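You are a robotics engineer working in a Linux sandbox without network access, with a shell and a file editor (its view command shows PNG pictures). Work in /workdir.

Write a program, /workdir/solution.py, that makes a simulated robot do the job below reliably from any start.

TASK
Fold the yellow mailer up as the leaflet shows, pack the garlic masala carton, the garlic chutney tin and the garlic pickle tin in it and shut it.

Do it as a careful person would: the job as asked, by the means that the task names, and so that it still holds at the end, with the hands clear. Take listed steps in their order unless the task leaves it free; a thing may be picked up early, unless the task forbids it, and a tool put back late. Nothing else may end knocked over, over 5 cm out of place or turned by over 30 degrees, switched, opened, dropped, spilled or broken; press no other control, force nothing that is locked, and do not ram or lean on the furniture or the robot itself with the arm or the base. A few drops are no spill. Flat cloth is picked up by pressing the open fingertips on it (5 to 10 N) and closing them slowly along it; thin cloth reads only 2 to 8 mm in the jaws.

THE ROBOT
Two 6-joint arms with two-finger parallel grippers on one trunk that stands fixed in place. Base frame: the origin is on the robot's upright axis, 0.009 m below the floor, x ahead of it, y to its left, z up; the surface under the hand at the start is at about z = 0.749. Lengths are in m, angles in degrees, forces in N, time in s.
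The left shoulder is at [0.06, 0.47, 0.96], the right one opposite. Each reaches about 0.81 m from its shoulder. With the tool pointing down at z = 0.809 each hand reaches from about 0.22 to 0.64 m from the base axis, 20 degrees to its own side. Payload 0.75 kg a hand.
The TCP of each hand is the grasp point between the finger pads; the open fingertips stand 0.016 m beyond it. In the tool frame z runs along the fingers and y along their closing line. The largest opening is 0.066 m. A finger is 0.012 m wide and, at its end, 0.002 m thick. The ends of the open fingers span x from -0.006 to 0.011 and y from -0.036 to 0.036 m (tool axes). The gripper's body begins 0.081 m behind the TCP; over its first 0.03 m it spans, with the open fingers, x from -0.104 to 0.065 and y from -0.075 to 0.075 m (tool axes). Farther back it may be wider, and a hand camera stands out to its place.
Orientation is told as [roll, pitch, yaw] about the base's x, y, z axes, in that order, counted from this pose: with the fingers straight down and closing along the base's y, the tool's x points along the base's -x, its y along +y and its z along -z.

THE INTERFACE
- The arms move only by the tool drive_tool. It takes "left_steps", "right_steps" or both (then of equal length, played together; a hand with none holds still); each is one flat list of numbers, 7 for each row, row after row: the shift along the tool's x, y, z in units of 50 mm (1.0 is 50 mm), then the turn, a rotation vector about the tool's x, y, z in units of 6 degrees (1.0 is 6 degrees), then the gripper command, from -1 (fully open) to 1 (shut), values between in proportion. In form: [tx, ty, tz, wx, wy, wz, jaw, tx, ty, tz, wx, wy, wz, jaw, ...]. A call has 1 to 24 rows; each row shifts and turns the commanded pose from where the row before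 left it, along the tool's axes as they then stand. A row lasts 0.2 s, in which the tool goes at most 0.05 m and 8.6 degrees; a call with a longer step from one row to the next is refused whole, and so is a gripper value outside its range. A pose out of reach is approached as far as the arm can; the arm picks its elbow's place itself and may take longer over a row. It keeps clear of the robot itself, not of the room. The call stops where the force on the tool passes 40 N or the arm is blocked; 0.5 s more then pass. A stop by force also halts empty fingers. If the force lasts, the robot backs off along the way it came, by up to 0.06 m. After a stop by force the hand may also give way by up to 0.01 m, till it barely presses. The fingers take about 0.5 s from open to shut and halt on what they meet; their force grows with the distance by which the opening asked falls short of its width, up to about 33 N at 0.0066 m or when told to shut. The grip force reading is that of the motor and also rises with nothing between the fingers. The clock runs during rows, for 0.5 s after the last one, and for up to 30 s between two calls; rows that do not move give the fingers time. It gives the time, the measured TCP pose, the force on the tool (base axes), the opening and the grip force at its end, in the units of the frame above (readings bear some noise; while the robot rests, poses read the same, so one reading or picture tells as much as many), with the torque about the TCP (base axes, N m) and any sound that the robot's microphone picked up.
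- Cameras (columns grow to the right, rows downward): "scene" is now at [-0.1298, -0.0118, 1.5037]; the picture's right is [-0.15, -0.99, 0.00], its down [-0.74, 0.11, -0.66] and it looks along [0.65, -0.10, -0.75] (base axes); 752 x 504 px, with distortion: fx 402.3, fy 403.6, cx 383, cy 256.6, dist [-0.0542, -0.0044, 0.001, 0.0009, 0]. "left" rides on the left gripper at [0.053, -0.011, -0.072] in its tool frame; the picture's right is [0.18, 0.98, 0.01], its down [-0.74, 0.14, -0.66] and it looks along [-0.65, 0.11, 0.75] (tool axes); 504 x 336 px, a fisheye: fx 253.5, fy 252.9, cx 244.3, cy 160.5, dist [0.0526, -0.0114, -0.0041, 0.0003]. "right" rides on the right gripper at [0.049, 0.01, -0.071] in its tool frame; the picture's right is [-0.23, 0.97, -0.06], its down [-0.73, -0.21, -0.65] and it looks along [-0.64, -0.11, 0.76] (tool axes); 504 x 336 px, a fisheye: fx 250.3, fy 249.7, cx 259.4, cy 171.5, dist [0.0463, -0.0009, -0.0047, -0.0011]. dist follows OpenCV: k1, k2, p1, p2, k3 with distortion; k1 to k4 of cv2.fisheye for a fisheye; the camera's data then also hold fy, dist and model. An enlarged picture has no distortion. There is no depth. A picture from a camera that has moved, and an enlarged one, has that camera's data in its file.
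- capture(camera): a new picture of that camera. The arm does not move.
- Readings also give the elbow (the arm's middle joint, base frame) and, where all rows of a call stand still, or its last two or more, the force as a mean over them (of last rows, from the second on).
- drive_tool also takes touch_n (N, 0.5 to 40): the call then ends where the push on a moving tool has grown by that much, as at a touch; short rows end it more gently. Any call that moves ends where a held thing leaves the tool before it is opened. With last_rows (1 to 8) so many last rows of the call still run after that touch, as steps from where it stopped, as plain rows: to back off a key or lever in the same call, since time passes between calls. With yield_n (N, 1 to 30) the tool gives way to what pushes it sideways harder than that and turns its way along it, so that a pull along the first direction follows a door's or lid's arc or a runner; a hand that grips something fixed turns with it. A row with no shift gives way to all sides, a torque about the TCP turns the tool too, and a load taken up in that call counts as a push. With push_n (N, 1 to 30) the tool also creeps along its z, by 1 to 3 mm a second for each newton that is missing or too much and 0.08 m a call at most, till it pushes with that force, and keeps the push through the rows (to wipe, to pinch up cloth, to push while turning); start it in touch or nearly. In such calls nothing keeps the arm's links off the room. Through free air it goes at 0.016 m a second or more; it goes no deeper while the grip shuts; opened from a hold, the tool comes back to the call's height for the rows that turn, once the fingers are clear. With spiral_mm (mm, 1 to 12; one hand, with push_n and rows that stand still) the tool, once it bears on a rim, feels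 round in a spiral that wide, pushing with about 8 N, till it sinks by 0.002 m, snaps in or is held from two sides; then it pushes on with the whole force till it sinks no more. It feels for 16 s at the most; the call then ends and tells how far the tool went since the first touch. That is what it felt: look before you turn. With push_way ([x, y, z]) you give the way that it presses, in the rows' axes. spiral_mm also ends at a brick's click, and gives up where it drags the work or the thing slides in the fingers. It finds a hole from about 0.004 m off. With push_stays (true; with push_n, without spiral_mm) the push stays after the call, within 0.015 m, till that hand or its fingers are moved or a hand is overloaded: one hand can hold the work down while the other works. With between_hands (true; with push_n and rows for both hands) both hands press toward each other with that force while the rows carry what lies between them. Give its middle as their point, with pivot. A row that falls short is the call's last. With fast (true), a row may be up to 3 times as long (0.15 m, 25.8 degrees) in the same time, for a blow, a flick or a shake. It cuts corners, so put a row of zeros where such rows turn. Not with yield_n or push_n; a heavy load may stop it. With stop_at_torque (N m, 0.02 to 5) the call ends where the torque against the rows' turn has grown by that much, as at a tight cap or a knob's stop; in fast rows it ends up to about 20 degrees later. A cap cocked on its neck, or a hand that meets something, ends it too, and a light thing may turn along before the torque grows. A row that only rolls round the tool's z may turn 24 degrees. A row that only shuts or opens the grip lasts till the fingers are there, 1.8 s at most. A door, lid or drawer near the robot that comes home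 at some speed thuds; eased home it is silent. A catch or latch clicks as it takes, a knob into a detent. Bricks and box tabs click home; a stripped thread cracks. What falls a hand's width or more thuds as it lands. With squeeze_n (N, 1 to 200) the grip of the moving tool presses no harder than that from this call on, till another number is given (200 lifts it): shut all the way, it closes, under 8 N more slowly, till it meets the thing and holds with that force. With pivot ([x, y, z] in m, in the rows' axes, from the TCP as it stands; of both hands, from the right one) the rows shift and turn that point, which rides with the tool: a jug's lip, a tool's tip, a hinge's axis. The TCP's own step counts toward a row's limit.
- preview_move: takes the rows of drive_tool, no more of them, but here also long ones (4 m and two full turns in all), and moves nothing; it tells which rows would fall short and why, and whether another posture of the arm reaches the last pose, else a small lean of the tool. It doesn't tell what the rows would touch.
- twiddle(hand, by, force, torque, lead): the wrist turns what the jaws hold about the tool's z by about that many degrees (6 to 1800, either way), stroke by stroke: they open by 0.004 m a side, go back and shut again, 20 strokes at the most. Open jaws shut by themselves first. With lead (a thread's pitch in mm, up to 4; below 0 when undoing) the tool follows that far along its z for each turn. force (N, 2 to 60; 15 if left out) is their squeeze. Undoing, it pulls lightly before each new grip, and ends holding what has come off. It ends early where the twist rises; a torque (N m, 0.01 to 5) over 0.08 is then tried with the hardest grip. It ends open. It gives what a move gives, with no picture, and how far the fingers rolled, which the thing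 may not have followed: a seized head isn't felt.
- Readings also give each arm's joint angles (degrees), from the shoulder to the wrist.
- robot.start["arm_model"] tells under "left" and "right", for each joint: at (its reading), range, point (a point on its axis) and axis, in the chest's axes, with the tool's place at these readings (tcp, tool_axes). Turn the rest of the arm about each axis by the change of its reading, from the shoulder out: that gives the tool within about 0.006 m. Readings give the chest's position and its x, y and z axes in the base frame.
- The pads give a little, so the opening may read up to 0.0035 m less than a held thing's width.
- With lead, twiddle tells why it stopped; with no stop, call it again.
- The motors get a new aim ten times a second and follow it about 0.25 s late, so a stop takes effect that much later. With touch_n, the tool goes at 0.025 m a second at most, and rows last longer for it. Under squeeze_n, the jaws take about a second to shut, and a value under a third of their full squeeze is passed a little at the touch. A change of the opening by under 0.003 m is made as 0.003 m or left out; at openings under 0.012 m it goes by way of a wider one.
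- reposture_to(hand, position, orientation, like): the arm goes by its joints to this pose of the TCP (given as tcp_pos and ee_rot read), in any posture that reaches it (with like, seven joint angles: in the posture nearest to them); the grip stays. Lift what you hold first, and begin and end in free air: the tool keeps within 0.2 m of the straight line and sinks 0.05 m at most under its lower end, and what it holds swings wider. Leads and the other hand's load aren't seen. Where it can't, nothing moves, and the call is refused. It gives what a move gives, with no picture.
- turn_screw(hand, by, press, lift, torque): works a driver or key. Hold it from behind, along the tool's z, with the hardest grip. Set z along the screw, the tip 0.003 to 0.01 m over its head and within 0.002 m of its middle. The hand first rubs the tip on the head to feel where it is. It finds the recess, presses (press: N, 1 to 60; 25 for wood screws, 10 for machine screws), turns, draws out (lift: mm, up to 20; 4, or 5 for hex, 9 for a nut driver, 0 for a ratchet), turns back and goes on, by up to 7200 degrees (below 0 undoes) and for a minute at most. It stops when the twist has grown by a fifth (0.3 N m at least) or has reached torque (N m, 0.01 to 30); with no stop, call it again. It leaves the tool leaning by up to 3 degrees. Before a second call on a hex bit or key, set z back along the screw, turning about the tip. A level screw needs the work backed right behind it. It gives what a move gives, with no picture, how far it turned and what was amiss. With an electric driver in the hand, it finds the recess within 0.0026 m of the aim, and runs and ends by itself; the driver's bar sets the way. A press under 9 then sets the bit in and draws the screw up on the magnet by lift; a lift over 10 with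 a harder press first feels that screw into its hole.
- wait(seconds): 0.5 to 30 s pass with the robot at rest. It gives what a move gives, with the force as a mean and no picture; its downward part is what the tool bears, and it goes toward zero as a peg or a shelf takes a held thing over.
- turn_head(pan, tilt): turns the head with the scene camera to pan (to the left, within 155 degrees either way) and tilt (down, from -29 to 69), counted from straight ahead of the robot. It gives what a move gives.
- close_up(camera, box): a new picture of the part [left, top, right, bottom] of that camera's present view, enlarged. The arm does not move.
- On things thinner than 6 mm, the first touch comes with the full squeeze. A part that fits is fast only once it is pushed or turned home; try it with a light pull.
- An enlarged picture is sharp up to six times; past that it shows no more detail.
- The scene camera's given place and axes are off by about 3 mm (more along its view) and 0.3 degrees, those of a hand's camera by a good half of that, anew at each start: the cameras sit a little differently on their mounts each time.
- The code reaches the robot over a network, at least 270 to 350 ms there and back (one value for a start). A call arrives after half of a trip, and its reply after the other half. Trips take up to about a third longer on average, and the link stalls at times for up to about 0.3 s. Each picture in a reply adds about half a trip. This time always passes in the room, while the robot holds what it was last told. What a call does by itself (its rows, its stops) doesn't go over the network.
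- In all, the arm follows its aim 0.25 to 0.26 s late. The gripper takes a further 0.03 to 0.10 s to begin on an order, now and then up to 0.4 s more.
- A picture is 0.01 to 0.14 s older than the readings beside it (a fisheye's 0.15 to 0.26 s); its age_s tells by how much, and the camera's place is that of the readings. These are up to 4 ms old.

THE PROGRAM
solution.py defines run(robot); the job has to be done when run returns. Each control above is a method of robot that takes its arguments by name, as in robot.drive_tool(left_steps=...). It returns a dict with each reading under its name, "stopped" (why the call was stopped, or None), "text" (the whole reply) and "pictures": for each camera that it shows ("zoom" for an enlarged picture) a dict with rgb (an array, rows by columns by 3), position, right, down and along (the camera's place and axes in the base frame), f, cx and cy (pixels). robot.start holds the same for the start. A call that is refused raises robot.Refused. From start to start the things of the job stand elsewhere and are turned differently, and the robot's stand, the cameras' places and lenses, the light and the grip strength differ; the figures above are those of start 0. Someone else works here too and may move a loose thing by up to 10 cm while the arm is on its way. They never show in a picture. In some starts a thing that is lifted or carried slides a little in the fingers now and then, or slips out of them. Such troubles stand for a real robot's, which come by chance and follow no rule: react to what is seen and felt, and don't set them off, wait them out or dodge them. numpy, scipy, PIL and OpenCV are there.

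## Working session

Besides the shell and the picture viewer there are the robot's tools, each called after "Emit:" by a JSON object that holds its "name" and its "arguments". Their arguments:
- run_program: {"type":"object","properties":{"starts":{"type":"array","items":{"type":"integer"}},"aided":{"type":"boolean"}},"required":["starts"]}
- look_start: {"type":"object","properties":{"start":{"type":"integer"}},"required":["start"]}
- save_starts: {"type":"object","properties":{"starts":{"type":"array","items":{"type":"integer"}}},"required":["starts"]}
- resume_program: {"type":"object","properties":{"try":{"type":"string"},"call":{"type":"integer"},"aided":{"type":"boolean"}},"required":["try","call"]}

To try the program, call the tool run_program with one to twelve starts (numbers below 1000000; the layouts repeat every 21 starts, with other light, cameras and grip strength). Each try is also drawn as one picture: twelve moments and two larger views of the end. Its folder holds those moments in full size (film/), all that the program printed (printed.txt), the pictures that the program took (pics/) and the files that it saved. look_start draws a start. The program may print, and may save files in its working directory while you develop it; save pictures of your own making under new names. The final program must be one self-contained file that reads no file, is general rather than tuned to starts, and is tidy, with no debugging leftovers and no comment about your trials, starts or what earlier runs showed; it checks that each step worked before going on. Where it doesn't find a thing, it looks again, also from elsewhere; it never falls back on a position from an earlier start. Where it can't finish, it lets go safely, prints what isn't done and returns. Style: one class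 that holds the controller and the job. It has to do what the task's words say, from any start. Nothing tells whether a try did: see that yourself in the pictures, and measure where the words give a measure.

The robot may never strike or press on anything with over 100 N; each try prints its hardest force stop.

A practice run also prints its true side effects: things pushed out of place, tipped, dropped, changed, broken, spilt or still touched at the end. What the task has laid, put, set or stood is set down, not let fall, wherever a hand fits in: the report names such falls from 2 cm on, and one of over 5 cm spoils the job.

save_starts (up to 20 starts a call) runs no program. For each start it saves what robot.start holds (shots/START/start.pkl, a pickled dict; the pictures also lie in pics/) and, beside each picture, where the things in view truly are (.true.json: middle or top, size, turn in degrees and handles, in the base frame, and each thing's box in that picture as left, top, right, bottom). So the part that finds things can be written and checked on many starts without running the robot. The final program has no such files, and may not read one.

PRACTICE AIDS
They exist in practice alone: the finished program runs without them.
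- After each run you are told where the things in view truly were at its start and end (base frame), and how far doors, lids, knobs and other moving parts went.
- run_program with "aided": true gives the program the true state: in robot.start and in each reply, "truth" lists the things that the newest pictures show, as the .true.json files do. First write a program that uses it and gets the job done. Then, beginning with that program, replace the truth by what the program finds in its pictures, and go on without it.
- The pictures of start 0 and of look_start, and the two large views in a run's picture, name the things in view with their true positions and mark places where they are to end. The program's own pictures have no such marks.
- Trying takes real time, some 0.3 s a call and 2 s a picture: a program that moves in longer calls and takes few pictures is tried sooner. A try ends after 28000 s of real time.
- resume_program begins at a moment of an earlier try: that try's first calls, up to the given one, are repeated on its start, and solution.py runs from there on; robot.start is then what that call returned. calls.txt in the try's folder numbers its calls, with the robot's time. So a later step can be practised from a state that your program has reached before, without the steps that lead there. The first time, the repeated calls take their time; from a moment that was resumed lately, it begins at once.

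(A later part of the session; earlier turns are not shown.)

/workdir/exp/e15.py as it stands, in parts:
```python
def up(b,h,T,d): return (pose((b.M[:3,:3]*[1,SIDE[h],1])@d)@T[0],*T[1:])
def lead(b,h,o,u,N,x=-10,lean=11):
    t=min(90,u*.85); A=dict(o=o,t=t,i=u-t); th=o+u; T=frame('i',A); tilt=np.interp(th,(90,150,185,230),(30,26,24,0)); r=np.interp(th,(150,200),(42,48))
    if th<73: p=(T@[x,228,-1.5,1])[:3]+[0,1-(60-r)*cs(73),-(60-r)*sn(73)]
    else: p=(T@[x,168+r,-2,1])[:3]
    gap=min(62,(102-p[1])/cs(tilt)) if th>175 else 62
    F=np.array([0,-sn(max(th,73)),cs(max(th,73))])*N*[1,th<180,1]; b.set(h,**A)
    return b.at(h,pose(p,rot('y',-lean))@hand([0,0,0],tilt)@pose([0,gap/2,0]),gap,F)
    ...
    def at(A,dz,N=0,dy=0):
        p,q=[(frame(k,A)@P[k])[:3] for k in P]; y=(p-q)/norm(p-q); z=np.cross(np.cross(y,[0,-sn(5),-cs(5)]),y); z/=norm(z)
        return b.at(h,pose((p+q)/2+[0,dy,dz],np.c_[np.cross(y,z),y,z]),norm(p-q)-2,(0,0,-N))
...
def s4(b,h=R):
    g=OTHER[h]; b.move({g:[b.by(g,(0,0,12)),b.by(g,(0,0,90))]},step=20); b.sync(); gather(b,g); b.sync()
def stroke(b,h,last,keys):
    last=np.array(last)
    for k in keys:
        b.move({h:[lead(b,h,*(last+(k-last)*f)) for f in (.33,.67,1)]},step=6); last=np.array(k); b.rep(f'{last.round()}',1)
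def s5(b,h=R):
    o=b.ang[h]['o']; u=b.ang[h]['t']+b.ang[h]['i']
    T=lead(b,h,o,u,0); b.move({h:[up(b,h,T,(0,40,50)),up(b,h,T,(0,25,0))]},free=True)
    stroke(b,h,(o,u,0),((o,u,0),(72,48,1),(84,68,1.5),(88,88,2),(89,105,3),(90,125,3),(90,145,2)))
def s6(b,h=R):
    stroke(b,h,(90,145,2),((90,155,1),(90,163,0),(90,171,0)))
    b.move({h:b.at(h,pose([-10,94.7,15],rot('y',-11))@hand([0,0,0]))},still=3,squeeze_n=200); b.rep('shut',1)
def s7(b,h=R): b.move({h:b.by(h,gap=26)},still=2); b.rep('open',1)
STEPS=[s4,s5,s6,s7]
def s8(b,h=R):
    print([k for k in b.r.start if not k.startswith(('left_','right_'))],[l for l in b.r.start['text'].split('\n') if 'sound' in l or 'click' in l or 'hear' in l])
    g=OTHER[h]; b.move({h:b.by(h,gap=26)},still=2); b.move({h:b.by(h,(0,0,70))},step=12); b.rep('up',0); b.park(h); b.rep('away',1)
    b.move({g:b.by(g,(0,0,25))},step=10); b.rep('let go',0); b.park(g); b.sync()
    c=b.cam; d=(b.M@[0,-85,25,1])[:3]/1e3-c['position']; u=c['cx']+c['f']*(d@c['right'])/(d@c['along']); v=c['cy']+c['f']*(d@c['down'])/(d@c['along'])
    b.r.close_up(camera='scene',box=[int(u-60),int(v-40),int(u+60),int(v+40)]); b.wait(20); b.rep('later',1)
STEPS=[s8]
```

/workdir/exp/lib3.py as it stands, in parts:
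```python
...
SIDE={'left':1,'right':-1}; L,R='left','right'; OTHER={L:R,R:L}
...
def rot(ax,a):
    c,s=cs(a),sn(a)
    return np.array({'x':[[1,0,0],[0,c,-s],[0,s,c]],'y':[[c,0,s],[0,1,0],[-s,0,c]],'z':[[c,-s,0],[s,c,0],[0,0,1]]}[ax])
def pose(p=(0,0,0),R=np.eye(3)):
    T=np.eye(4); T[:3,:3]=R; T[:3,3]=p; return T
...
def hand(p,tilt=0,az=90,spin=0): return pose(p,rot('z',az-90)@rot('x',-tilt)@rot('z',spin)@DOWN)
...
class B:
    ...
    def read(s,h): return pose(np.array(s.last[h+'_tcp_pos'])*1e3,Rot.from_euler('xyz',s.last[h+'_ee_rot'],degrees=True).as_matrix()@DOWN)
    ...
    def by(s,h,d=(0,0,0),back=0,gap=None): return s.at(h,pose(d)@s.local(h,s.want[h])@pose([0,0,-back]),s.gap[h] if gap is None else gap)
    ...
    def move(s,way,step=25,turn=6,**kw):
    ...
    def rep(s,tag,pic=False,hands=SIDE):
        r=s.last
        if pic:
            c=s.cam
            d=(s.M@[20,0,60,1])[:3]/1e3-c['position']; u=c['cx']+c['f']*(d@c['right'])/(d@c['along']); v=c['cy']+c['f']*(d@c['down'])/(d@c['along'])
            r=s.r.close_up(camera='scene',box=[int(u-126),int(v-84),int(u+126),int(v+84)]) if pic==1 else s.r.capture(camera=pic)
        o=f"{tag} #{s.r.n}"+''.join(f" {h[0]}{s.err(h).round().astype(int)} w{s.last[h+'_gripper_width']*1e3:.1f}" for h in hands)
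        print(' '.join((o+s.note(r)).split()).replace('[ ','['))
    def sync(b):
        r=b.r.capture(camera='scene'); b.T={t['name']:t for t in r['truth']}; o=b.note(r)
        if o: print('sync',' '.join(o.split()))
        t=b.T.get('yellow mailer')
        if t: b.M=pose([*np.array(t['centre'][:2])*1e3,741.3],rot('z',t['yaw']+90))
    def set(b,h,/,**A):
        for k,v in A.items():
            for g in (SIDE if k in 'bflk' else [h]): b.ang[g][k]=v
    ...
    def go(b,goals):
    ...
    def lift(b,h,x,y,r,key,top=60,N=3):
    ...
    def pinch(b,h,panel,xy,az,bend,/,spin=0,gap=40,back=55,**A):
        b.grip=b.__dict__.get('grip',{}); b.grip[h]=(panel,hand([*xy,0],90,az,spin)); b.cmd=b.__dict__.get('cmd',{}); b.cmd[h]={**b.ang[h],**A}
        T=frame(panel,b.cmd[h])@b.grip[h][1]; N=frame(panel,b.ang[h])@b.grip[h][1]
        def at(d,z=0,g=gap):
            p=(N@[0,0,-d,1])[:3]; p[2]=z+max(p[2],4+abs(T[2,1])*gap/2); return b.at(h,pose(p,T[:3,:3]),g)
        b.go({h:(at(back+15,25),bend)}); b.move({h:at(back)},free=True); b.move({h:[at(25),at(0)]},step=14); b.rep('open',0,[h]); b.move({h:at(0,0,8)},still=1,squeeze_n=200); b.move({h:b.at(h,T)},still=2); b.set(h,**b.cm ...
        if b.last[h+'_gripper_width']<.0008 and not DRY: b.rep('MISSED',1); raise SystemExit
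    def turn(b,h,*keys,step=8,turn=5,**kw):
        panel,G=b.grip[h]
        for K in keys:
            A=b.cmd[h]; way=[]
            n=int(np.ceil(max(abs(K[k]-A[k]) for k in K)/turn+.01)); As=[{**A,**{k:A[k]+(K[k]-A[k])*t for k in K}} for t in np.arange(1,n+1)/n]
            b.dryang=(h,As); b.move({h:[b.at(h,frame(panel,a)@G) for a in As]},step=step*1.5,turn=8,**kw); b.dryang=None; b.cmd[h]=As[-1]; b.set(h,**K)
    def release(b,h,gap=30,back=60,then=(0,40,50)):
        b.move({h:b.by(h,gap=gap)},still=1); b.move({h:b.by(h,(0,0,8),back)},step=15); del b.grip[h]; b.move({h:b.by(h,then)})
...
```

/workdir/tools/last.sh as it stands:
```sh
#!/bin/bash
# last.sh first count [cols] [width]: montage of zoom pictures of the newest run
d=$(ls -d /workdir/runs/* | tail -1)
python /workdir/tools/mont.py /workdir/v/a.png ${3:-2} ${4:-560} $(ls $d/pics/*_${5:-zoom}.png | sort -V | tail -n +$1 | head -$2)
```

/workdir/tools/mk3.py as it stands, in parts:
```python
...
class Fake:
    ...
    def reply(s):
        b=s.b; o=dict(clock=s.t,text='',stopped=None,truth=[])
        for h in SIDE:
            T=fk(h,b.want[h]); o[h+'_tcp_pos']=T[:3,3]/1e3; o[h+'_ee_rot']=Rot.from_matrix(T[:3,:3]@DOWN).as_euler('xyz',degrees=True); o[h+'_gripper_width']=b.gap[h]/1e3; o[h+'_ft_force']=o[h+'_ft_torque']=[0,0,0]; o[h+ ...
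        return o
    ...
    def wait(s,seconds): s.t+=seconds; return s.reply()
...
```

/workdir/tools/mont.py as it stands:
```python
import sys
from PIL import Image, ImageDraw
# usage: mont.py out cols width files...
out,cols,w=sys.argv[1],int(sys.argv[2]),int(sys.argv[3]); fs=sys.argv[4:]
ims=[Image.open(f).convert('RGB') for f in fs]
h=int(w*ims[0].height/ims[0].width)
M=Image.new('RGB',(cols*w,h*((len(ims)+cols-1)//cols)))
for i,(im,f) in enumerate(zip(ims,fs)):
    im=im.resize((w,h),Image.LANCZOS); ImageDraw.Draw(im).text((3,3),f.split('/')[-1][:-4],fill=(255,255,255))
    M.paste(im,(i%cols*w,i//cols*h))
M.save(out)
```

Emit:
{"name": "resume_program", "arguments": {"try": "042_start3", "call": 278, "aided": true}}

```text
start 3: the program ran to its end; ended at 652 s after 10 calls; force stops 0; side effects: none; picture: runs/043_start3/film.png
truly, at the start (base frame, m): yellow mailer middle [0.341, 0.027, 0.741], turned -94.0 degrees; garlic masala carton middle [0.335, 0.349, 0.75], turned -116.0 degrees; yellow mailer inside top [0.345, 0.027, 0.743], turned -94.0 degrees; garlic chutney tin middle [0.393, -0.288, 0.749], turned -113.0 degrees; garlic pickle tin middle [0.505, -0.345, 0.751], turned 167.0 degrees; yellow mailer left outer wall middle [0.35, 0.157, 0.741], turned to 0.0 degrees (shut 90.0, open 0.0); yellow mailer left wall top middle [0.353, 0.192, 0.741], turned to 0.0 degrees (shut 90.0, open 0.0); yellow mailer left front ear middle [0.258, 0.156, 0.741], turned to -0.0 degrees (shut 90.0, open 0.0); yellow mailer right inner wall middle [0.328, -0.171, 0.741], turned to 0.0 degrees (shut 90.0, open 0.0); yellow mailer right wall top middle [0.33, -0.137, 0.741], turned to 0.0 degrees (shut 90.0, open 0.0); yellow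 mailer front wall middle [0.249, 0.034, 0.741], turned to 0.0 degrees (shut 90.0, open 0.0); yellow mailer left back ear middle [0.441, 0.143, 0.741], turned to 0.0 degrees (shut 90.0, open 0.0); yellow mailer right outer wall middle [0.332, -0.102, 0.741], turned to 0.0 degrees (shut 90.0, open 0.0); yellow mailer left inner wall middle [0.355, 0.226, 0.741], turned to 0.0 degrees (shut 90.0, open 0.0); yellow mailer back wall middle [0.434, 0.021, 0.741], turned to -0.0 degrees (shut 90.0, open 0.0); yellow mailer right front ear middle [0.241, -0.089, 0.741], turned to -0.0 degrees (shut 90.0, open 0.0)
truly, at the end (base frame, m): yellow mailer middle [0.344, 0.006, 0.741], turned -93.0 degrees; garlic masala carton middle [0.335, 0.349, 0.75], turned -116.0 degrees; yellow mailer inside top [0.348, 0.006, 0.743], turned -93.0 degrees; garlic chutney tin middle [0.399, -0.447, 0.749], turned -112.0 degrees; garlic pickle tin middle [0.505, -0.345, 0.751], turned 167.0 degrees; yellow mailer left lid wing middle [0.427, 0.113, 0.864], turned to -1.5 degrees (shut 90.0, open 0.0); yellow mailer left inner wall middle [0.355, 0.205, 0.742], turned to -0.1 degrees (shut 90.0, open 0.0); yellow mailer left wall top middle [0.353, 0.171, 0.742], turned to 1.1 degrees (shut 90.0, open 0.0); yellow mailer right lid wing middle [0.415, -0.108, 0.864], turned to -0.3 degrees (shut 90.0, open 0.0); yellow mailer left back ear middle [0.388, 0.105, 0.774], turned to 77.7 degrees (shut 90.0, open 0.0); yellow mailer left outer wall middle [0.351, 0.136, 0.742], turned to 0.2 degrees (shut 90.0, open 0.0); yellow mailer left front ear middle [0.313, 0.108, 0.774], turned to 79.8 degrees (shut 90.0, open 0.0); yellow mailer tuck flap middle [0.432, 0.002, 0.95], turned to -0.1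 degrees (shut 90.0, open 0.0); yellow mailer lid middle [0.421, 0.003, 0.863], turned to -1.0 degrees (shut 90.0, open 0.0); yellow mailer right back ear middle [0.377, -0.09, 0.775], turned to 89.6 degrees (shut 90.0, open 0.0); yellow mailer right wall top middle [0.339, -0.089, 0.806], turned to 69.6 degrees (shut 90.0, open 0.0)
truly, parts that move: yellow mailer left outer wall turns from 90 (shut) to 0 (open) degrees: 0 at the start, 0 to 0.4 on the way, 0.2 at the end; yellow mailer left wall top turns from 90 (shut) to 0 (open) degrees: 0 at the start, 0 to 1.2 on the way, 1.1 at the end; yellow mailer left front ear turns from 90 (shut) to 0 (open) degrees: -0 at the start, -0 to 86.6 on the way, 79.8 at the end; yellow mailer right inner wall turns from 90 (shut) to 0 (open) degrees: 0 at the start, -0.9 to 109.2 on the way, 109 at the end; yellow mailer right wall top turns from 90 (shut) to 0 (open) degrees: 0 at the start, 0 to 99.3 on the way, 69.6 at the end; yellow mailer front wall turns from 90 (shut) to 0 (open) degrees: 0 at the start, 0 to 86.4 on the way, 85.4 at the end; yellow mailer left back ear turns from 90 (shut) to 0 (open) degrees: 0 at the start, 0 to 82.6 on the way, 77.7 at the end; yellow mailer right outer wall turns from 90 (shut) to 0 (open) degrees: 0 at the start, 0 to 90.4 on the way, 89.8 at the end
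['stopped', 'text', 'clock', 'chest position', 'chest axes', 'head pan, tilt', '2.92 times; it has an f, cx and cy of its own', 'truth', 'pictures', 'arm_model'] []
up #280 l[1 -4 5] w37.7 r[0 0 -3] w26.3 M[1 0 0] y0
away #282 l[1 -4 4] w37.7 r[-3 1 -6] w26.3 M[4 -1 0] y2 Lfe84 l-7
let go #283 l[-1 -2 -1] w39.0 r[-3 1 -6] w26.3 M[4 -1 0] y2 b84 Lbe78 Lfe80 l-2
sync M[7 2 0] y-1
later #288 l[1 3 0] w39.0 r[-3 1 -6] w26.3 M[0 0 0] y0
MARK s8 288
```

```bash
cd /workdir && tools/last.sh 2 2 2 700
```

```text
(no output)
```

View /workdir/v/a.png

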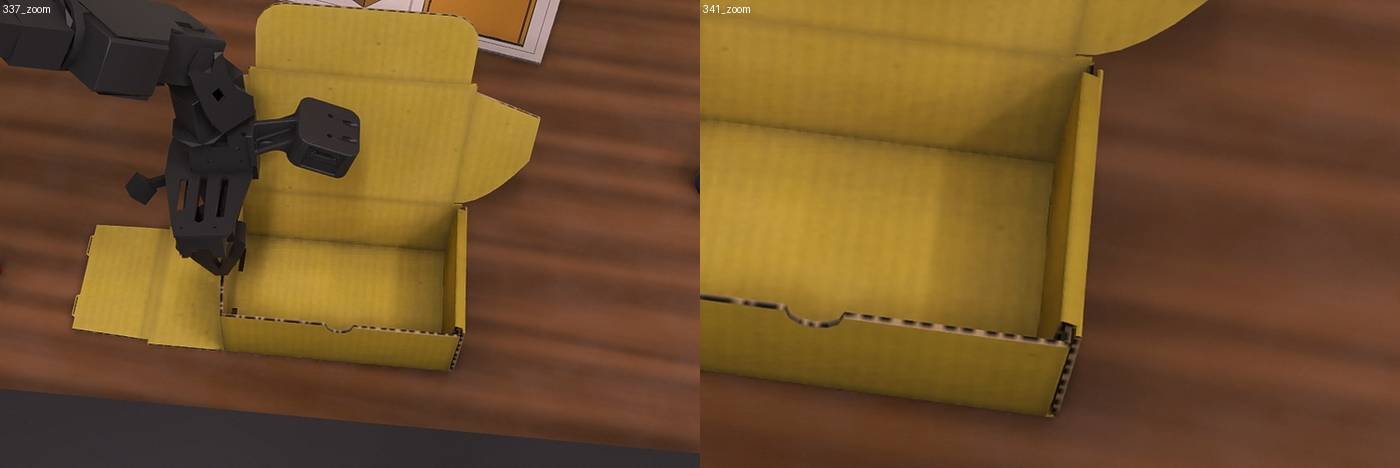

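```bash
cd /workdir && cat >> exp/e15.py <<'EOF'
def tell(b,tag,h=R,pic=0):
    k=[(k,v) for k,v in b.last.items() if not k.startswith(('left_','right_','clock','chest','head pan','truth','pictures','text')) and v]
    b.rep(tag,pic,[h]); print('    ',[b.ang[h][k] for k in 'oti'],b.last[h+'_ft_force'],b.last[h+'_grasp_force'],k)
def s9(b,h=R):
    g=OTHER[h]; at=lambda z,gap=0,N=0,y=94.7:b.at(h,pose([-14,y,z],rot('y',-14))@hand([0,0,0]),gap,(0,0,-N))
    b.move({h:at(24,20)},still=1); tell(b,'open')
    b.move({h:at(24)},still=6,squeeze_n=5); tell(b,'sq5')
    b.move({h:at(14,0,10)},step=2); tell(b,'down')
    b.move({h:at(14,20)},still=1); b.move({h:at(24,20)}); tell(b,'open')
    b.move({h:at(24)},still=6,squeeze_n=12); tell(b,'sq12')
    b.move({h:at(14,0,20)},step=2); tell(b,'down')
    b.move({h:at(18,0)},step=2); b.move({h:at(18,24)},still=1,squeeze_n=200); b.move({h:at(80,24)}); tell(b,'up')
    b.move({h:at(80)},free=True); b.move({h:at(68)},step=3)
    for N in (5,10,15,20): b.move({h:at(66-N/5,0,N)},step=2); tell(b,f'ridge{N}')
    b.move({h:at(80)},step=5); tell(b,'off',pic=1)
STEPS=[s9]
EOF
export OMP_NUM_THREADS=1; python tools/mk3.py exp/e15.py 042_start3 s6 | head -1
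```

```text
resume 042_start3 call 278
```

Emit:
{"name": "resume_program", "arguments": {"try": "042_start3", "call": 278, "aided": true}}

```text
start 3: the program ran to its end; ended at 651 s after 18 calls; force stops 0; side effects: parcel left front ear is still touched; parcel left back ear is still touched; parcel left dust is still touched; picture: runs/044_start3/film.png
truly, at the start (base frame, m): yellow mailer middle [0.341, 0.027, 0.741], turned -94.0 degrees; garlic masala carton middle [0.335, 0.349, 0.75], turned -116.0 degrees; yellow mailer inside top [0.345, 0.027, 0.743], turned -94.0 degrees; garlic chutney tin middle [0.393, -0.288, 0.749], turned -113.0 degrees; garlic pickle tin middle [0.505, -0.345, 0.751], turned 167.0 degrees; yellow mailer left outer wall middle [0.35, 0.157, 0.741], turned to 0.0 degrees (shut 90.0, open 0.0); yellow mailer left wall top middle [0.353, 0.192, 0.741], turned to 0.0 degrees (shut 90.0, open 0.0); yellow mailer left front ear middle [0.258, 0.156, 0.741], turned to -0.0 degrees (shut 90.0, open 0.0); yellow mailer right inner wall middle [0.328, -0.171, 0.741], turned to 0.0 degrees (shut 90.0, open 0.0); yellow mailer right wall top middle [0.33, -0.137, 0.741], turned to 0.0 degrees (shut 90.0, open 0.0); yellow mailer front wall middle [0.249, 0.034, 0.741], turned to 0.0 degrees (shut 90.0, open 0.0); yellow mailer left back ear middle [0.441, 0.143, 0.741], turned to 0.0 degrees (shut 90.0, open 0.0); yellow mailer right outer wall middle [0.332, -0.102, 0.741], turned to 0.0 degrees (shut 90.0, open 0.0); yellow mailer left inner wall middle [0.355, 0.226, 0.741], turned to 0.0 degrees (shut 90.0, open 0.0); yellow mailer back wall middle [0.434, 0.021, 0.741], turned to -0.0 degrees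 (shut 90.0, open 0.0); yellow mailer right front ear middle [0.241, -0.089, 0.741], turned to -0.0 degrees (shut 90.0, open 0.0)
truly, at the end (base frame, m): yellow mailer middle [0.338, 0.002, 0.741], turned -92.0 degrees; garlic masala carton middle [0.335, 0.349, 0.75], turned -116.0 degrees; yellow mailer inside top [0.342, 0.002, 0.743], turned -92.0 degrees; garlic chutney tin middle [0.399, -0.447, 0.749], turned -112.0 degrees; garlic pickle tin middle [0.505, -0.345, 0.751], turned 167.0 degrees; yellow mailer right wall top middle [0.334, -0.093, 0.804], turned to 92.9 degrees (shut 90.0, open 0.0); yellow mailer left front ear middle [0.305, 0.101, 0.773], turned to 84.0 degrees (shut 90.0, open 0.0); yellow mailer left back ear middle [0.377, 0.101, 0.773], turned to 80.5 degrees (shut 90.0, open 0.0); yellow mailer right outer wall middle [0.334, -0.096, 0.773], turned to 89.5 degrees (shut 90.0, open 0.0); yellow mailer right inner wall middle [0.334, -0.089, 0.773], turned to 86.4 degrees (shut 90.0, open 0.0); yellow mailer right front ear middle [0.299, -0.091, 0.773], turned to 89.5 degrees (shut 90.0, open 0.0); yellow mailer left outer wall middle [0.342, 0.132, 0.742], turned to 0.2 degrees (shut 90.0, open 0.0); yellow mailer right back ear middle [0.37, -0.094, 0.773], turned to 89.5 degrees (shut 90.0, open 0.0); yellow mailer left lid wing middle [0.419, 0.11, 0.864], turned to -1.9 degrees (shut 90.0, open 0.0); yellow mailer left wall top middle [0.344, 0.167, 0.742], turned to 1.1 degrees (shut 90.0, open 0.0); yellow mailer right lid wing middle [0.41, -0.111, 0.864], turned to 0.0 degrees (shut 90.0, open 0.0)
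truly, parts that move: yellow mailer left outer wall turns from 90 (shut) to 0 (open) degrees: 0 at the start, 0 to 0.2 on the way, 0.2 at the end; yellow mailer left wall top turns from 90 (shut) to 0 (open) degrees: 0 at the start, 0 to 1.1 on the way, 1.1 at the end; yellow mailer left front ear turns from 90 (shut) to 0 (open) degrees: -0 at the start, -0 to 86.6 on the way, 84 at the end; yellow mailer right inner wall turns from 90 (shut) to 0 (open) degrees: 0 at the start, 0 to 109.4 on the way, 86.4 at the end; yellow mailer right wall top turns from 90 (shut) to 0 (open) degrees: 0 at the start, 0 to 92.9 on the way, 92.9 at the end; yellow mailer front wall turns from 90 (shut) to 0 (open) degrees: 0 at the start, 0 to 86.9 on the way, 86.9 at the end; yellow mailer left back ear turns from 90 (shut) to 0 (open) degrees: 0 at the start, 0 to 82.6 on the way, 80.5 at the end; yellow mailer right outer wall turns from 90 (shut) to 0 (open) degrees: 0 at the start, 0 to 90.4 on the way, 89.5 at the end
open #279 r[-1 -1 -2] w20.3 M[1 0 0] y0
     [89.8, 69.5, 109.2] [5.3, 11.2, -5.8] 0.1 [("right joints allow a turn about the tool's z of", [100.0, -250.0])]
sq5 #280 r[-1 -1 -1] w9.1 M[0 -1 1] y0
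     [89.9, 70.6, 109.4] [5.0, 9.5, -1.7] 5.8 [("right joints allow a turn about the tool's z of", [100.0, -250.0])]
  ! ['heard: click, click']
down #281 r[-2 -1 4] w8.3 M[0 -1 0] y0 Ri100 Rt81
     [89.8, 80.8, 99.6] [-3.1, -6.1, 23.1] 24.4 [("right joints allow a turn about the tool's z of", [100.0, -250.0]), ('heard', 'click, click')]
open #283 r[-4 2 -4] w20.0 M[0 -1 1] y0
     [89.6, 81.6, 97.7] [0.6, 0.8, -6.1] 0.0 [("right joints allow a turn about the tool's z of", [100.0, -250.0])]
sq12 #284 r[-4 0 -1] w8.6 M[1 -1 1] y0
     [89.7, 81.9, 98.4] [1.3, 1.0, 0.9] 21.4 [("right joints allow a turn about the tool's z of", [100.0, -250.0])]
down #285 r[-4 -1 5] w8.6 M[1 -1 0] y0
     [89.9, 82.6, 97.8] [-3.1, -6.5, 34.3] 22.3 [("right joints allow a turn about the tool's z of", [100.0, -160.0])]
up #288 r[-3 -1 -2] w24.4 M[1 -1 1] y0 Ri96 Rt83
     [89.6, 83.1, 96.2] [-0.6, 0.5, -5.8] 0.1 [("right joints allow a turn about the tool's z of", [100.0, -240.0])]
ridge5 #291 r[-1 -1 2] w0.0 M[1 -1 0] y0 Lfe84
     [90.4, 83.1, 96.2] [-2.2, -7.0, 14.4] 23.0 [("right joints allow a turn about the tool's z of", [100.0, -240.0])]
ridge10 #292 r[-1 -1 3] w0.0 M[1 -1 0] y0
     [90.4, 84.7, 94.6] [0.3, -0.7, 20.9] 22.4 [("right joints allow a turn about the tool's z of", [100.0, -240.0])]
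ridge15 #293 r[-1 -1 4] w0.0 M[1 -1 0] y0 Ri91 Rt90
     [90.2, 89.8, 90.6] [1.8, 1.1, 26.5] 22.3 [("right joints allow a turn about the tool's z of", [100.0, -240.0])]
ridge20 #294 r[-1 -1 4] w0.0 M[1 -1 0] y0 Ri88 Rt93
     [90.3, 92.9, 87.5] [3.3, 1.9, 31.1] 23.0 [("right joints allow a turn about the tool's z of", [100.0, -240.0])]
off #296 r[-1 0 -1] w0.0 M[1 -2 0] y0
     [89.5, 92.9, 86.4] [1.9, 3.4, -5.9] 22.5 [("right joints allow a turn about the tool's z of", [100.0, -240.0])]
MARK s9 296
```

```bash
cd /workdir
cat exp/e13.py > exp/e16.py; cat >> exp/e16.py <<'EOF'
def tell(b,tag,h=R,pic=0):
    z=b.last.get('heard'); b.rep(tag,pic,[h]); print('    ',[b.ang[h][k] for k in 'otibf'],z or '')
def s5(b,h=R):
    at=lambda z,g,dy=0:b.at(h,pose([-10,101-g/2+dy,z],rot('y',-12))@hand([0,0,0]),g)
    b.move({h:[at(38,30),at(40,40)]},step=4)
    for z,g in((34,40),(28,38),(24,32),(22,26),(22,20),(22,14)): b.move({h:at(z,g,1)},step=3,still=1)
    at=lambda z,gap=0,N=0,y=94.7:b.at(h,pose([-10,y,z],rot('y',-12))@hand([0,0,0]),gap,(0,0,-N))
    b.move({h:at(24)},still=3); tell(b,'shut')
    for z,N in((14,10),(12,18)): b.move({h:at(z,0,N)},step=2); tell(b,f'down{N}')
    for y in(3,-3,3): b.move({h:at(14,0,14,94.7+y)},step=2); tell(b,f'wig')
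    b.move({h:at(20,0)},step=2); b.move({h:at(20,24)},still=1); tell(b,'open',pic=1)
    if b.ang[h]['t']+b.ang[h]['i']<176: return
    b.move({h:at(80,24)}); b.sync(); b.move({h:at(80)},free=True); b.move({h:at(68)},step=3)
    for N in (10,20): b.move({h:at(66-N/5,0,N)},step=2); tell(b,f'ridge{N}')
    b.move({h:at(80)},step=5); tell(b,'off',pic=1)
STEPS=[s5]
EOF
export OMP_NUM_THREADS=1; python tools/mk3.py exp/e16.py 038_start3 s4 | head -1
```

```text
resume 038_start3 call 267
```

Emit:
{"name": "resume_program", "arguments": {"try": "038_start3", "call": 267, "aided": true}}

```text
start 3: the program ran to its end; ended at 641 s after 16 calls; force stops 0; side effects: parcel right side is still touched; parcel right inner is still touched; picture: runs/045_start3/film.png
truly, at the start (base frame, m): yellow mailer middle [0.341, 0.027, 0.741], turned -94.0 degrees; garlic masala carton middle [0.335, 0.349, 0.75], turned -116.0 degrees; yellow mailer inside top [0.345, 0.027, 0.743], turned -94.0 degrees; garlic chutney tin middle [0.393, -0.288, 0.749], turned -113.0 degrees; garlic pickle tin middle [0.505, -0.345, 0.751], turned 167.0 degrees; yellow mailer left outer wall middle [0.35, 0.157, 0.741], turned to 0.0 degrees (shut 90.0, open 0.0); yellow mailer left wall top middle [0.353, 0.192, 0.741], turned to 0.0 degrees (shut 90.0, open 0.0); yellow mailer left front ear middle [0.258, 0.156, 0.741], turned to -0.0 degrees (shut 90.0, open 0.0); yellow mailer right inner wall middle [0.328, -0.171, 0.741], turned to 0.0 degrees (shut 90.0, open 0.0); yellow mailer right wall top middle [0.33, -0.137, 0.741], turned to 0.0 degrees (shut 90.0, open 0.0); yellow mailer front wall middle [0.249, 0.034, 0.741], turned to 0.0 degrees (shut 90.0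, open 0.0); yellow mailer left back ear middle [0.441, 0.143, 0.741], turned to 0.0 degrees (shut 90.0, open 0.0); yellow mailer right outer wall middle [0.332, -0.102, 0.741], turned to 0.0 degrees (shut 90.0, open 0.0); yellow mailer left inner wall middle [0.355, 0.226, 0.741], turned to 0.0 degrees (shut 90.0, open 0.0); yellow mailer back wall middle [0.434, 0.021, 0.741], turned to -0.0 degrees (shut 90.0, open 0.0); yellow mailer right front ear middle [0.241, -0.089, 0.741], turned to -0.0 degrees (shut 90.0, open 0.0)
truly, at the end (base frame, m): yellow mailer middle [0.341, -0.003, 0.741], turned -91.0 degrees; garlic masala carton middle [0.335, 0.349, 0.75], turned -116.0 degrees; yellow mailer inside top [0.345, -0.003, 0.743], turned -91.0 degrees; garlic chutney tin middle [0.399, -0.447, 0.749], turned -112.0 degrees; garlic pickle tin middle [0.505, -0.345, 0.751], turned 167.0 degrees; yellow mailer right inner wall middle [0.339, -0.086, 0.779], turned to 100.1 degrees (shut 90.0, open 0.0); yellow mailer right outer wall middle [0.339, -0.102, 0.773], turned to 88.8 degrees (shut 90.0, open 0.0); yellow mailer right wall top middle [0.339, -0.1, 0.806], turned to 59.4 degrees (shut 90.0, open 0.0); yellow mailer right front ear middle [0.301, -0.098, 0.775], turned to 89.3 degrees (shut 90.0, open 0.0); yellow mailer right back ear middle [0.377, -0.099, 0.775], turned to 89.3 degrees (shut 90.0, open 0.0); yellow mailer left lid wing middle [0.421, 0.106, 0.864], turned to 0.4 degrees (shut 90.0, open 0.0); yellow mailer front wall middle [0.275, -0.002, 0.772], turned to 82.7 degrees (shut 90.0, open 0.0); yellow mailer back wall middle [0.406, -0.005, 0.773], turned to 82.6 degrees (shut 90.0, open 0.0); yellow mailer right lid wing middle [0.417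, -0.115, 0.864], turned to 0.0 degrees (shut 90.0, open 0.0); yellow mailer left front ear middle [0.304, 0.099, 0.775], turned to 75.7 degrees (shut 90.0, open 0.0); yellow mailer left back ear middle [0.381, 0.097, 0.775], turned to 77.2 degrees (shut 90.0, open 0.0)
truly, parts that move: yellow mailer left outer wall turns from 90 (shut) to 0 (open) degrees: 0 at the start, 0 to 0 on the way, 0 at the end; yellow mailer left wall top turns from 90 (shut) to 0 (open) degrees: 0 at the start, 0 to 0 on the way, 0 at the end; yellow mailer left front ear turns from 90 (shut) to 0 (open) degrees: -0 at the start, -0 to 75.7 on the way, 75.7 at the end; yellow mailer right inner wall turns from 90 (shut) to 0 (open) degrees: 0 at the start, 0 to 120.7 on the way, 100.1 at the end; yellow mailer right wall top turns from 90 (shut) to 0 (open) degrees: 0 at the start, 0 to 63.2 on the way, 59.4 at the end; yellow mailer front wall turns from 90 (shut) to 0 (open) degrees: 0 at the start, 0 to 82.7 on the way, 82.7 at the end; yellow mailer left back ear turns from 90 (shut) to 0 (open) degrees: 0 at the start, 0 to 77.5 on the way, 77.2 at the end; yellow mailer right outer wall turns from 90 (shut) to 0 (open) degrees: 0 at the start, 0 to 90.4 on the way, 88.8 at the end
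  ! ['stopped in row 3 (right hand): the held thing left the tool; the commanded pose is now the measured one']
shut #275 r[1 -1 3] w8.1 M[4 0 3] y0 t1 b82 f82 Ri121 Rt59
     [90.4, 58.8, 120.7, 82.1, 82.1] 
down10 #276 r[1 -2 11] w8.1 M[5 0 0] y0
     [90.4, 59.6, 119.9, 82.2, 82.2] 
down18 #277 r[1 -2 13] w8.1 M[5 0 0] y0 Ri118 Rt61
     [90.4, 61.3, 118.3, 82.3, 82.3] 
wig #278 r[1 -4 11] w8.1 M[5 0 2] y0 t1
     [90.3, 62.1, 117.6, 82.4, 82.4] 
wig #279 r[1 1 10] w8.1 M[5 0 0] y0
     [90.3, 63.0, 116.8, 82.6, 82.6] 
wig #280 r[1 -5 10] w8.1 M[5 0 2] y0 t1
     [90.3, 63.1, 116.7, 82.6, 82.7] 
open #283 r[1 -3 8] w24.2 M[4 -5 0] y1 Ri100
     [88.8, 59.4, 100.1, 82.6, 82.7] 
MARK s5 283
```

```bash
cd /workdir
python - <<'EOF'
s=open('/workdir/exp/e15.py').read()
s=s[:s.index('def s4(')]
s+='''
def stroke(b,h,last,keys):
    last=np.array(last); W=[]
    for k in keys:
        b.move({h:[lead(b,h,*(last+(k-last)*f),x=-16,lean=15) for f in (.33,.67,1)]},step=6); last=np.array(k); b.rep(f'{last.round()}',0,[h])
def inside(b,h,N=10):
    at=lambda z,dy=0,F=0:b.at(h,hand([-15,45+dy,z],10,spin=-90),28,(0,0,-F))
    b.go({h:(at(110,30),1)}); b.move({h:[at(80),at(30)]},free=True); b.move({h:at(11)},free=True); b.move({h:[at(4),at(4,0,N)]},step=3)
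def a1(b,h=L):
    g=OTHER[h]; b.move({h:[b.by(h,(-8,0,25)),b.by(h,(-20,120,50))],g:[b.by(g,(-20,90,50))]}); b.sync()
    b.move({g:b.at(g,hand([-20,190,120],10,spin=-90),28)}); b.move({g:b.at(g,hand([-15,75,110],10,spin=-90),28)}); inside(b,g); b.sync()
    b.lift(h,0,165,63,'t',top=76); b.pinch(h,'i',(-5,210),100,1,back=45,t=max(42,b.ang[h]['t'])); b.rep('pinched',0); b.turn(h,dict(o=45,t=30)); b.rep('45',0); b.turn(h,dict(o=93,t=7)); b.rep('90',1); b.wait(10); b.turn(h,dict(o=55,t=20)); b.release(h,back=35,then=(0,40,5)); b.sync()
def a2(b,h=L):
    g=OTHER[h]; at=lambda z,N=0:b.at(g,hand([-15,95,z],5,spin=-90),40,(0,0,-N))
    b.move({g:[b.by(g,(0,0,12)),b.by(g,(0,0,85)),at(90)]},free=True); b.move({g:at(76)},free=True); b.move({g:[at(67),at(66,6)]},step=3); b.sync()
    o=b.ang[h]['o']; u=b.ang[h]['t']+b.ang[h]['i']
    T=lead(b,h,o,u,0,-16,15); b.move({h:[up(b,h,T,(0,40,50)),up(b,h,T,(0,25,0))]},free=True)
    stroke(b,h,(o,u,0),((o,u,0),(72,48,1),(84,68,1.5),(88,88,2),(89,105,3),(90,125,3),(90,145,2),(90,168,0)))
    at=lambda z,gap=0,N=0,y=94.7:b.at(h,pose([-16,y,z],rot('y',-15))@hand([0,0,0]),gap,(0,0,-N))
    b.move({h:at(17)},still=3,squeeze_n=200); b.rep('shut',0,[h]); b.move({h:at(11,0,10)},step=2); b.rep('down',0,[h])
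    b.move({h:at(18)},step=3); b.move({h:at(18,26)},still=2); b.rep('open',1,[h])
    if b.ang[h]['t']+b.ang[h]['i']<176 and not DRY: raise SystemExit
    b.set(h,i=90); b.move({h:at(80,26)}); b.sync(); b.move({h:at(80)},free=True); b.move({h:[at(68),at(62.5,0,17)]},step=3); b.rep('ridge',0,[h])
    b.move({k:[b.by(k,(0,0,25)),b.by(k,(-10,120,40))] for k in SIDE}); b.sync(); b.rep('end',1)
STEPS=[a1,a2]
'''
open('/workdir/exp/e17.py','w').write(s)
EOF
export OMP_NUM_THREADS=1; python tools/mk3.py exp/e17.py 044_start3 s9
```

```text
resume 044_start3 call 296
<l rail-lw -1> land -3.5 | push | lift | open | pinched | 45 | <l d405-k 2, hands 8> 90 | <l d405-k 2, hands 19> MARK a1
[55. 20.  0.] | [72 48  1] | [84. 68.  2.] | <l sing 15> [88 88  2] | <l sing 14, l d405-lw 3> [ 89 105   3] | <l d405-lw 4, hands 17> [ 90 125   3] | <hands 20> [ 90 145   2] | [ 90 168   0] | <l fing-lfe -1, l fing-lo -1> shut | <l fing-lfe -1, l fing-lo -1, l fing-li -1> down | <l fing-lfe -1, l fing-lo -1, l fing-li -1> open | <hands 12> <hands 12> <hands 12> ridge | <hands 13> end | MARK a2
time 117
```

```bash
cd /workdir && sed -i "s/hand(\[-15,95,z\],5,spin=-90)/hand([-15,95,z],14,spin=-90)/; s/(-5,210),100,1/(-5,210),104,1/; s/dict(o=93,t=7)/dict(o=92,t=5)/; s/hand(\[-15,45+dy,z\],10,spin=-90)/hand([-15,44+dy,z],12,spin=-90)/" exp/e17.py; export OMP_NUM_THREADS=1; python tools/mk3.py exp/e17.py 044_start3 s9
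```

```text
resume 044_start3 call 296
<l rail-lw -1> land -3.5 | push | lift | open | pinched | 45 | <l d405-k -1, hands 20> 90 | <l d405-k 0, hands 29> MARK a1
[55. 20.  0.] | [72 48  1] | [84. 68.  2.] | <l sing 15> [88 88  2] | <l sing 14, l d405-lw 3> [ 89 105   3] | <l d405-lw 4> [ 90 125   3] | [ 90 145   2] | [ 90 168   0] | <l fing-lfe -1, l fing-lo -1> shut | <l fing-lfe -1, l fing-lo -1, l fing-li -1> down | <l fing-lfe -1, l fing-lo -1, l fing-li -1> open | ridge | end | MARK a2
time 117
```

Emit:
{"name": "resume_program", "arguments": {"try": "044_start3", "call": 296, "aided": true}}

```text
start 3: the program ran to its end; ended at 778 s after 60 calls; force stops 0; side effects: none; picture: runs/046_start3/film.png
truly, at the start (base frame, m): yellow mailer middle [0.341, 0.027, 0.741], turned -94.0 degrees; garlic masala carton middle [0.335, 0.349, 0.75], turned -116.0 degrees; yellow mailer inside top [0.345, 0.027, 0.743], turned -94.0 degrees; garlic chutney tin middle [0.393, -0.288, 0.749], turned -113.0 degrees; garlic pickle tin middle [0.505, -0.345, 0.751], turned 167.0 degrees; yellow mailer left outer wall middle [0.35, 0.157, 0.741], turned to 0.0 degrees (shut 90.0, open 0.0); yellow mailer left wall top middle [0.353, 0.192, 0.741], turned to 0.0 degrees (shut 90.0, open 0.0); yellow mailer left front ear middle [0.258, 0.156, 0.741], turned to -0.0 degrees (shut 90.0, open 0.0); yellow mailer right inner wall middle [0.328, -0.171, 0.741], turned to 0.0 degrees (shut 90.0, open 0.0); yellow mailer right wall top middle [0.33, -0.137, 0.741], turned to 0.0 degrees (shut 90.0, open 0.0); yellow mailer front wall middle [0.249, 0.034, 0.741], turned to 0.0 degrees (shut 90.0, open 0.0); yellow mailer left back ear middle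 [0.441, 0.143, 0.741], turned to 0.0 degrees (shut 90.0, open 0.0); yellow mailer right outer wall middle [0.332, -0.102, 0.741], turned to 0.0 degrees (shut 90.0, open 0.0); yellow mailer left inner wall middle [0.355, 0.226, 0.741], turned to 0.0 degrees (shut 90.0, open 0.0); yellow mailer back wall middle [0.434, 0.021, 0.741], turned to -0.0 degrees (shut 90.0, open 0.0); yellow mailer right front ear middle [0.241, -0.089, 0.741], turned to -0.0 degrees (shut 90.0, open 0.0)
truly, at the end (base frame, m): yellow mailer middle [0.337, -0.003, 0.741], turned -88.0 degrees; garlic masala carton middle [0.335, 0.349, 0.75], turned -116.0 degrees; yellow mailer inside top [0.341, -0.003, 0.743], turned -88.0 degrees; garlic chutney tin middle [0.399, -0.447, 0.749], turned -112.0 degrees; garlic pickle tin middle [0.505, -0.345, 0.751], turned 167.0 degrees; yellow mailer left wall top middle [0.334, 0.092, 0.805], turned to 86.5 degrees (shut 90.0, open 0.0); yellow mailer left lid wing middle [0.399, 0.11, 0.865], turned to -1.4 degrees (shut 90.0, open 0.0); yellow mailer right wall top middle [0.341, -0.098, 0.804], turned to 92.9 degrees (shut 90.0, open 0.0); yellow mailer right lid wing middle [0.406, -0.111, 0.865], turned to 0.0 degrees (shut 90.0, open 0.0); yellow mailer left outer wall middle [0.334, 0.096, 0.773], turned to 89.6 degrees (shut 90.0, open 0.0); yellow mailer left front ear middle [0.299, 0.091, 0.772], turned to 89.5 degrees (shut 90.0, open 0.0); yellow mailer right outer wall middle [0.341, -0.101, 0.773], turned to 89.6 degrees (shut 90.0, open 0.0); yellow mailer left inner wall middle [0.334, 0.089, 0.774], turned to 92.8 degrees (shut 90.0, open 0.0); yellow mailer right inner wall middle [0.34, -0.094, 0.773], turned to 86.5 degrees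 (shut 90.0, open 0.0); yellow mailer left back ear middle [0.368, 0.094, 0.772], turned to 89.5 degrees (shut 90.0, open 0.0); yellow mailer right back ear middle [0.375, -0.097, 0.772], turned to 89.5 degrees (shut 90.0, open 0.0)
truly, parts that move: yellow mailer left outer wall turns from 90 (shut) to 0 (open) degrees: 0 at the start, 0 to 90.4 on the way, 89.6 at the end; yellow mailer left wall top turns from 90 (shut) to 0 (open) degrees: 0 at the start, 0 to 98.7 on the way, 86.5 at the end; yellow mailer left front ear turns from 90 (shut) to 0 (open) degrees: -0 at the start, -0 to 90 on the way, 89.5 at the end; yellow mailer right inner wall turns from 90 (shut) to 0 (open) degrees: 0 at the start, 0 to 109.4 on the way, 86.5 at the end; yellow mailer right wall top turns from 90 (shut) to 0 (open) degrees: 0 at the start, 0 to 92.9 on the way, 92.9 at the end; yellow mailer front wall turns from 90 (shut) to 0 (open) degrees: 0 at the start, 0 to 87.8 on the way, 87.8 at the end; yellow mailer left back ear turns from 90 (shut) to 0 (open) degrees: 0 at the start, 0 to 90 on the way, 89.5 at the end; yellow mailer right outer wall turns from 90 (shut) to 0 (open) degrees: 0 at the start, 0 to 90.4 on the way, 89.6 at the end
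sync M[ 6 -3 0] y2 Lbe77 Lfe72
sync M[0 0 0] y0
land -1.0 #310 l[3 -3 3] w0.0 M[0 0 0] y0
push #311 l[3 2 1] w0.0 M[0 0 0] y0
lift #314 l[2 -1 1] w0.0 M[0 -1 0] y0 Li16 Lt60
sync M[ 0 -1 0] y0 Li4 Lt28
open #320 l[-2 1 -2] w40.0 M[0 0 0] y0
pinched #322 l[-1 1 -3] w1.8 r[-1 1 -1] w27.8 M[0 0 0] y0 Li10 Lt36
45 #323 l[-3 9 -9] w1.8 r[-1 1 1] w28.1 M[-1 0 4] y1 t2 Lfe74 Li6 Lo28 Lt45
90 #325 l[-3 4 -4] w1.8 r[-1 1 -1] w27.8 M[-1 0 0] y1 Li-2 Lo87 Lt18
sync M[-1 0 0] y1 Li3 Lt23
MARK a1 331
sync M[-2 -2 1] y0
[55. 25. 0.] #337 l[0 1 -1] w61.6 M[0 0 0] y0 Lfe85 Lo53 Lt28
[72 48 1] #338 l[-1 1 -2] w61.6 M[0 0 0] y0 Lfe88 Li6 Lo77 Lt34
[84. 68. 2.] #339 l[-2 0 -2] w61.9 M[0 0 0] y0 Lbe90 Li10 Lo90 Lt49
[88 88 2] #340 l[-1 4 -4] w58.5 M[0 0 0] y0 Li14 Lt75
[89 105 3] #341 l[-1 3 -4] w58.8 M[0 0 0] y0 Lt95
[90 125 3] #342 l[-1 1 -2] w52.0 M[0 0 0] y0 Li26 Lt99
[90 145 2] #343 l[-1 -2 1] w40.3 M[0 -1 0] y0 Li42
[90 168 0] #344 l[0 -4 4] w23.9 M[1 -2 0] y0 Li62
shut #345 l[0 -6 4] w19.8 M[1 -2 0] y0 Li77 Lt88
down #346 l[1 -5 10] w17.2 M[1 -2 0] y0 Li89 Lt79
open #349 l[0 -1 3] w26.5 M[1 -2 0] y0 Li100
sync M[ 1 -2 0] y0
  ! ['heard: click, click']
ridge #353 l[0 1 2] w0.0 M[0 0 0] y0 Li93 Lt86
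sync M[-4 1 0] y1
end #356 l[-1 -1 1] w0.0 r[1 2 1] w39.8 M[0 0 0] y0
MARK a2 356
```

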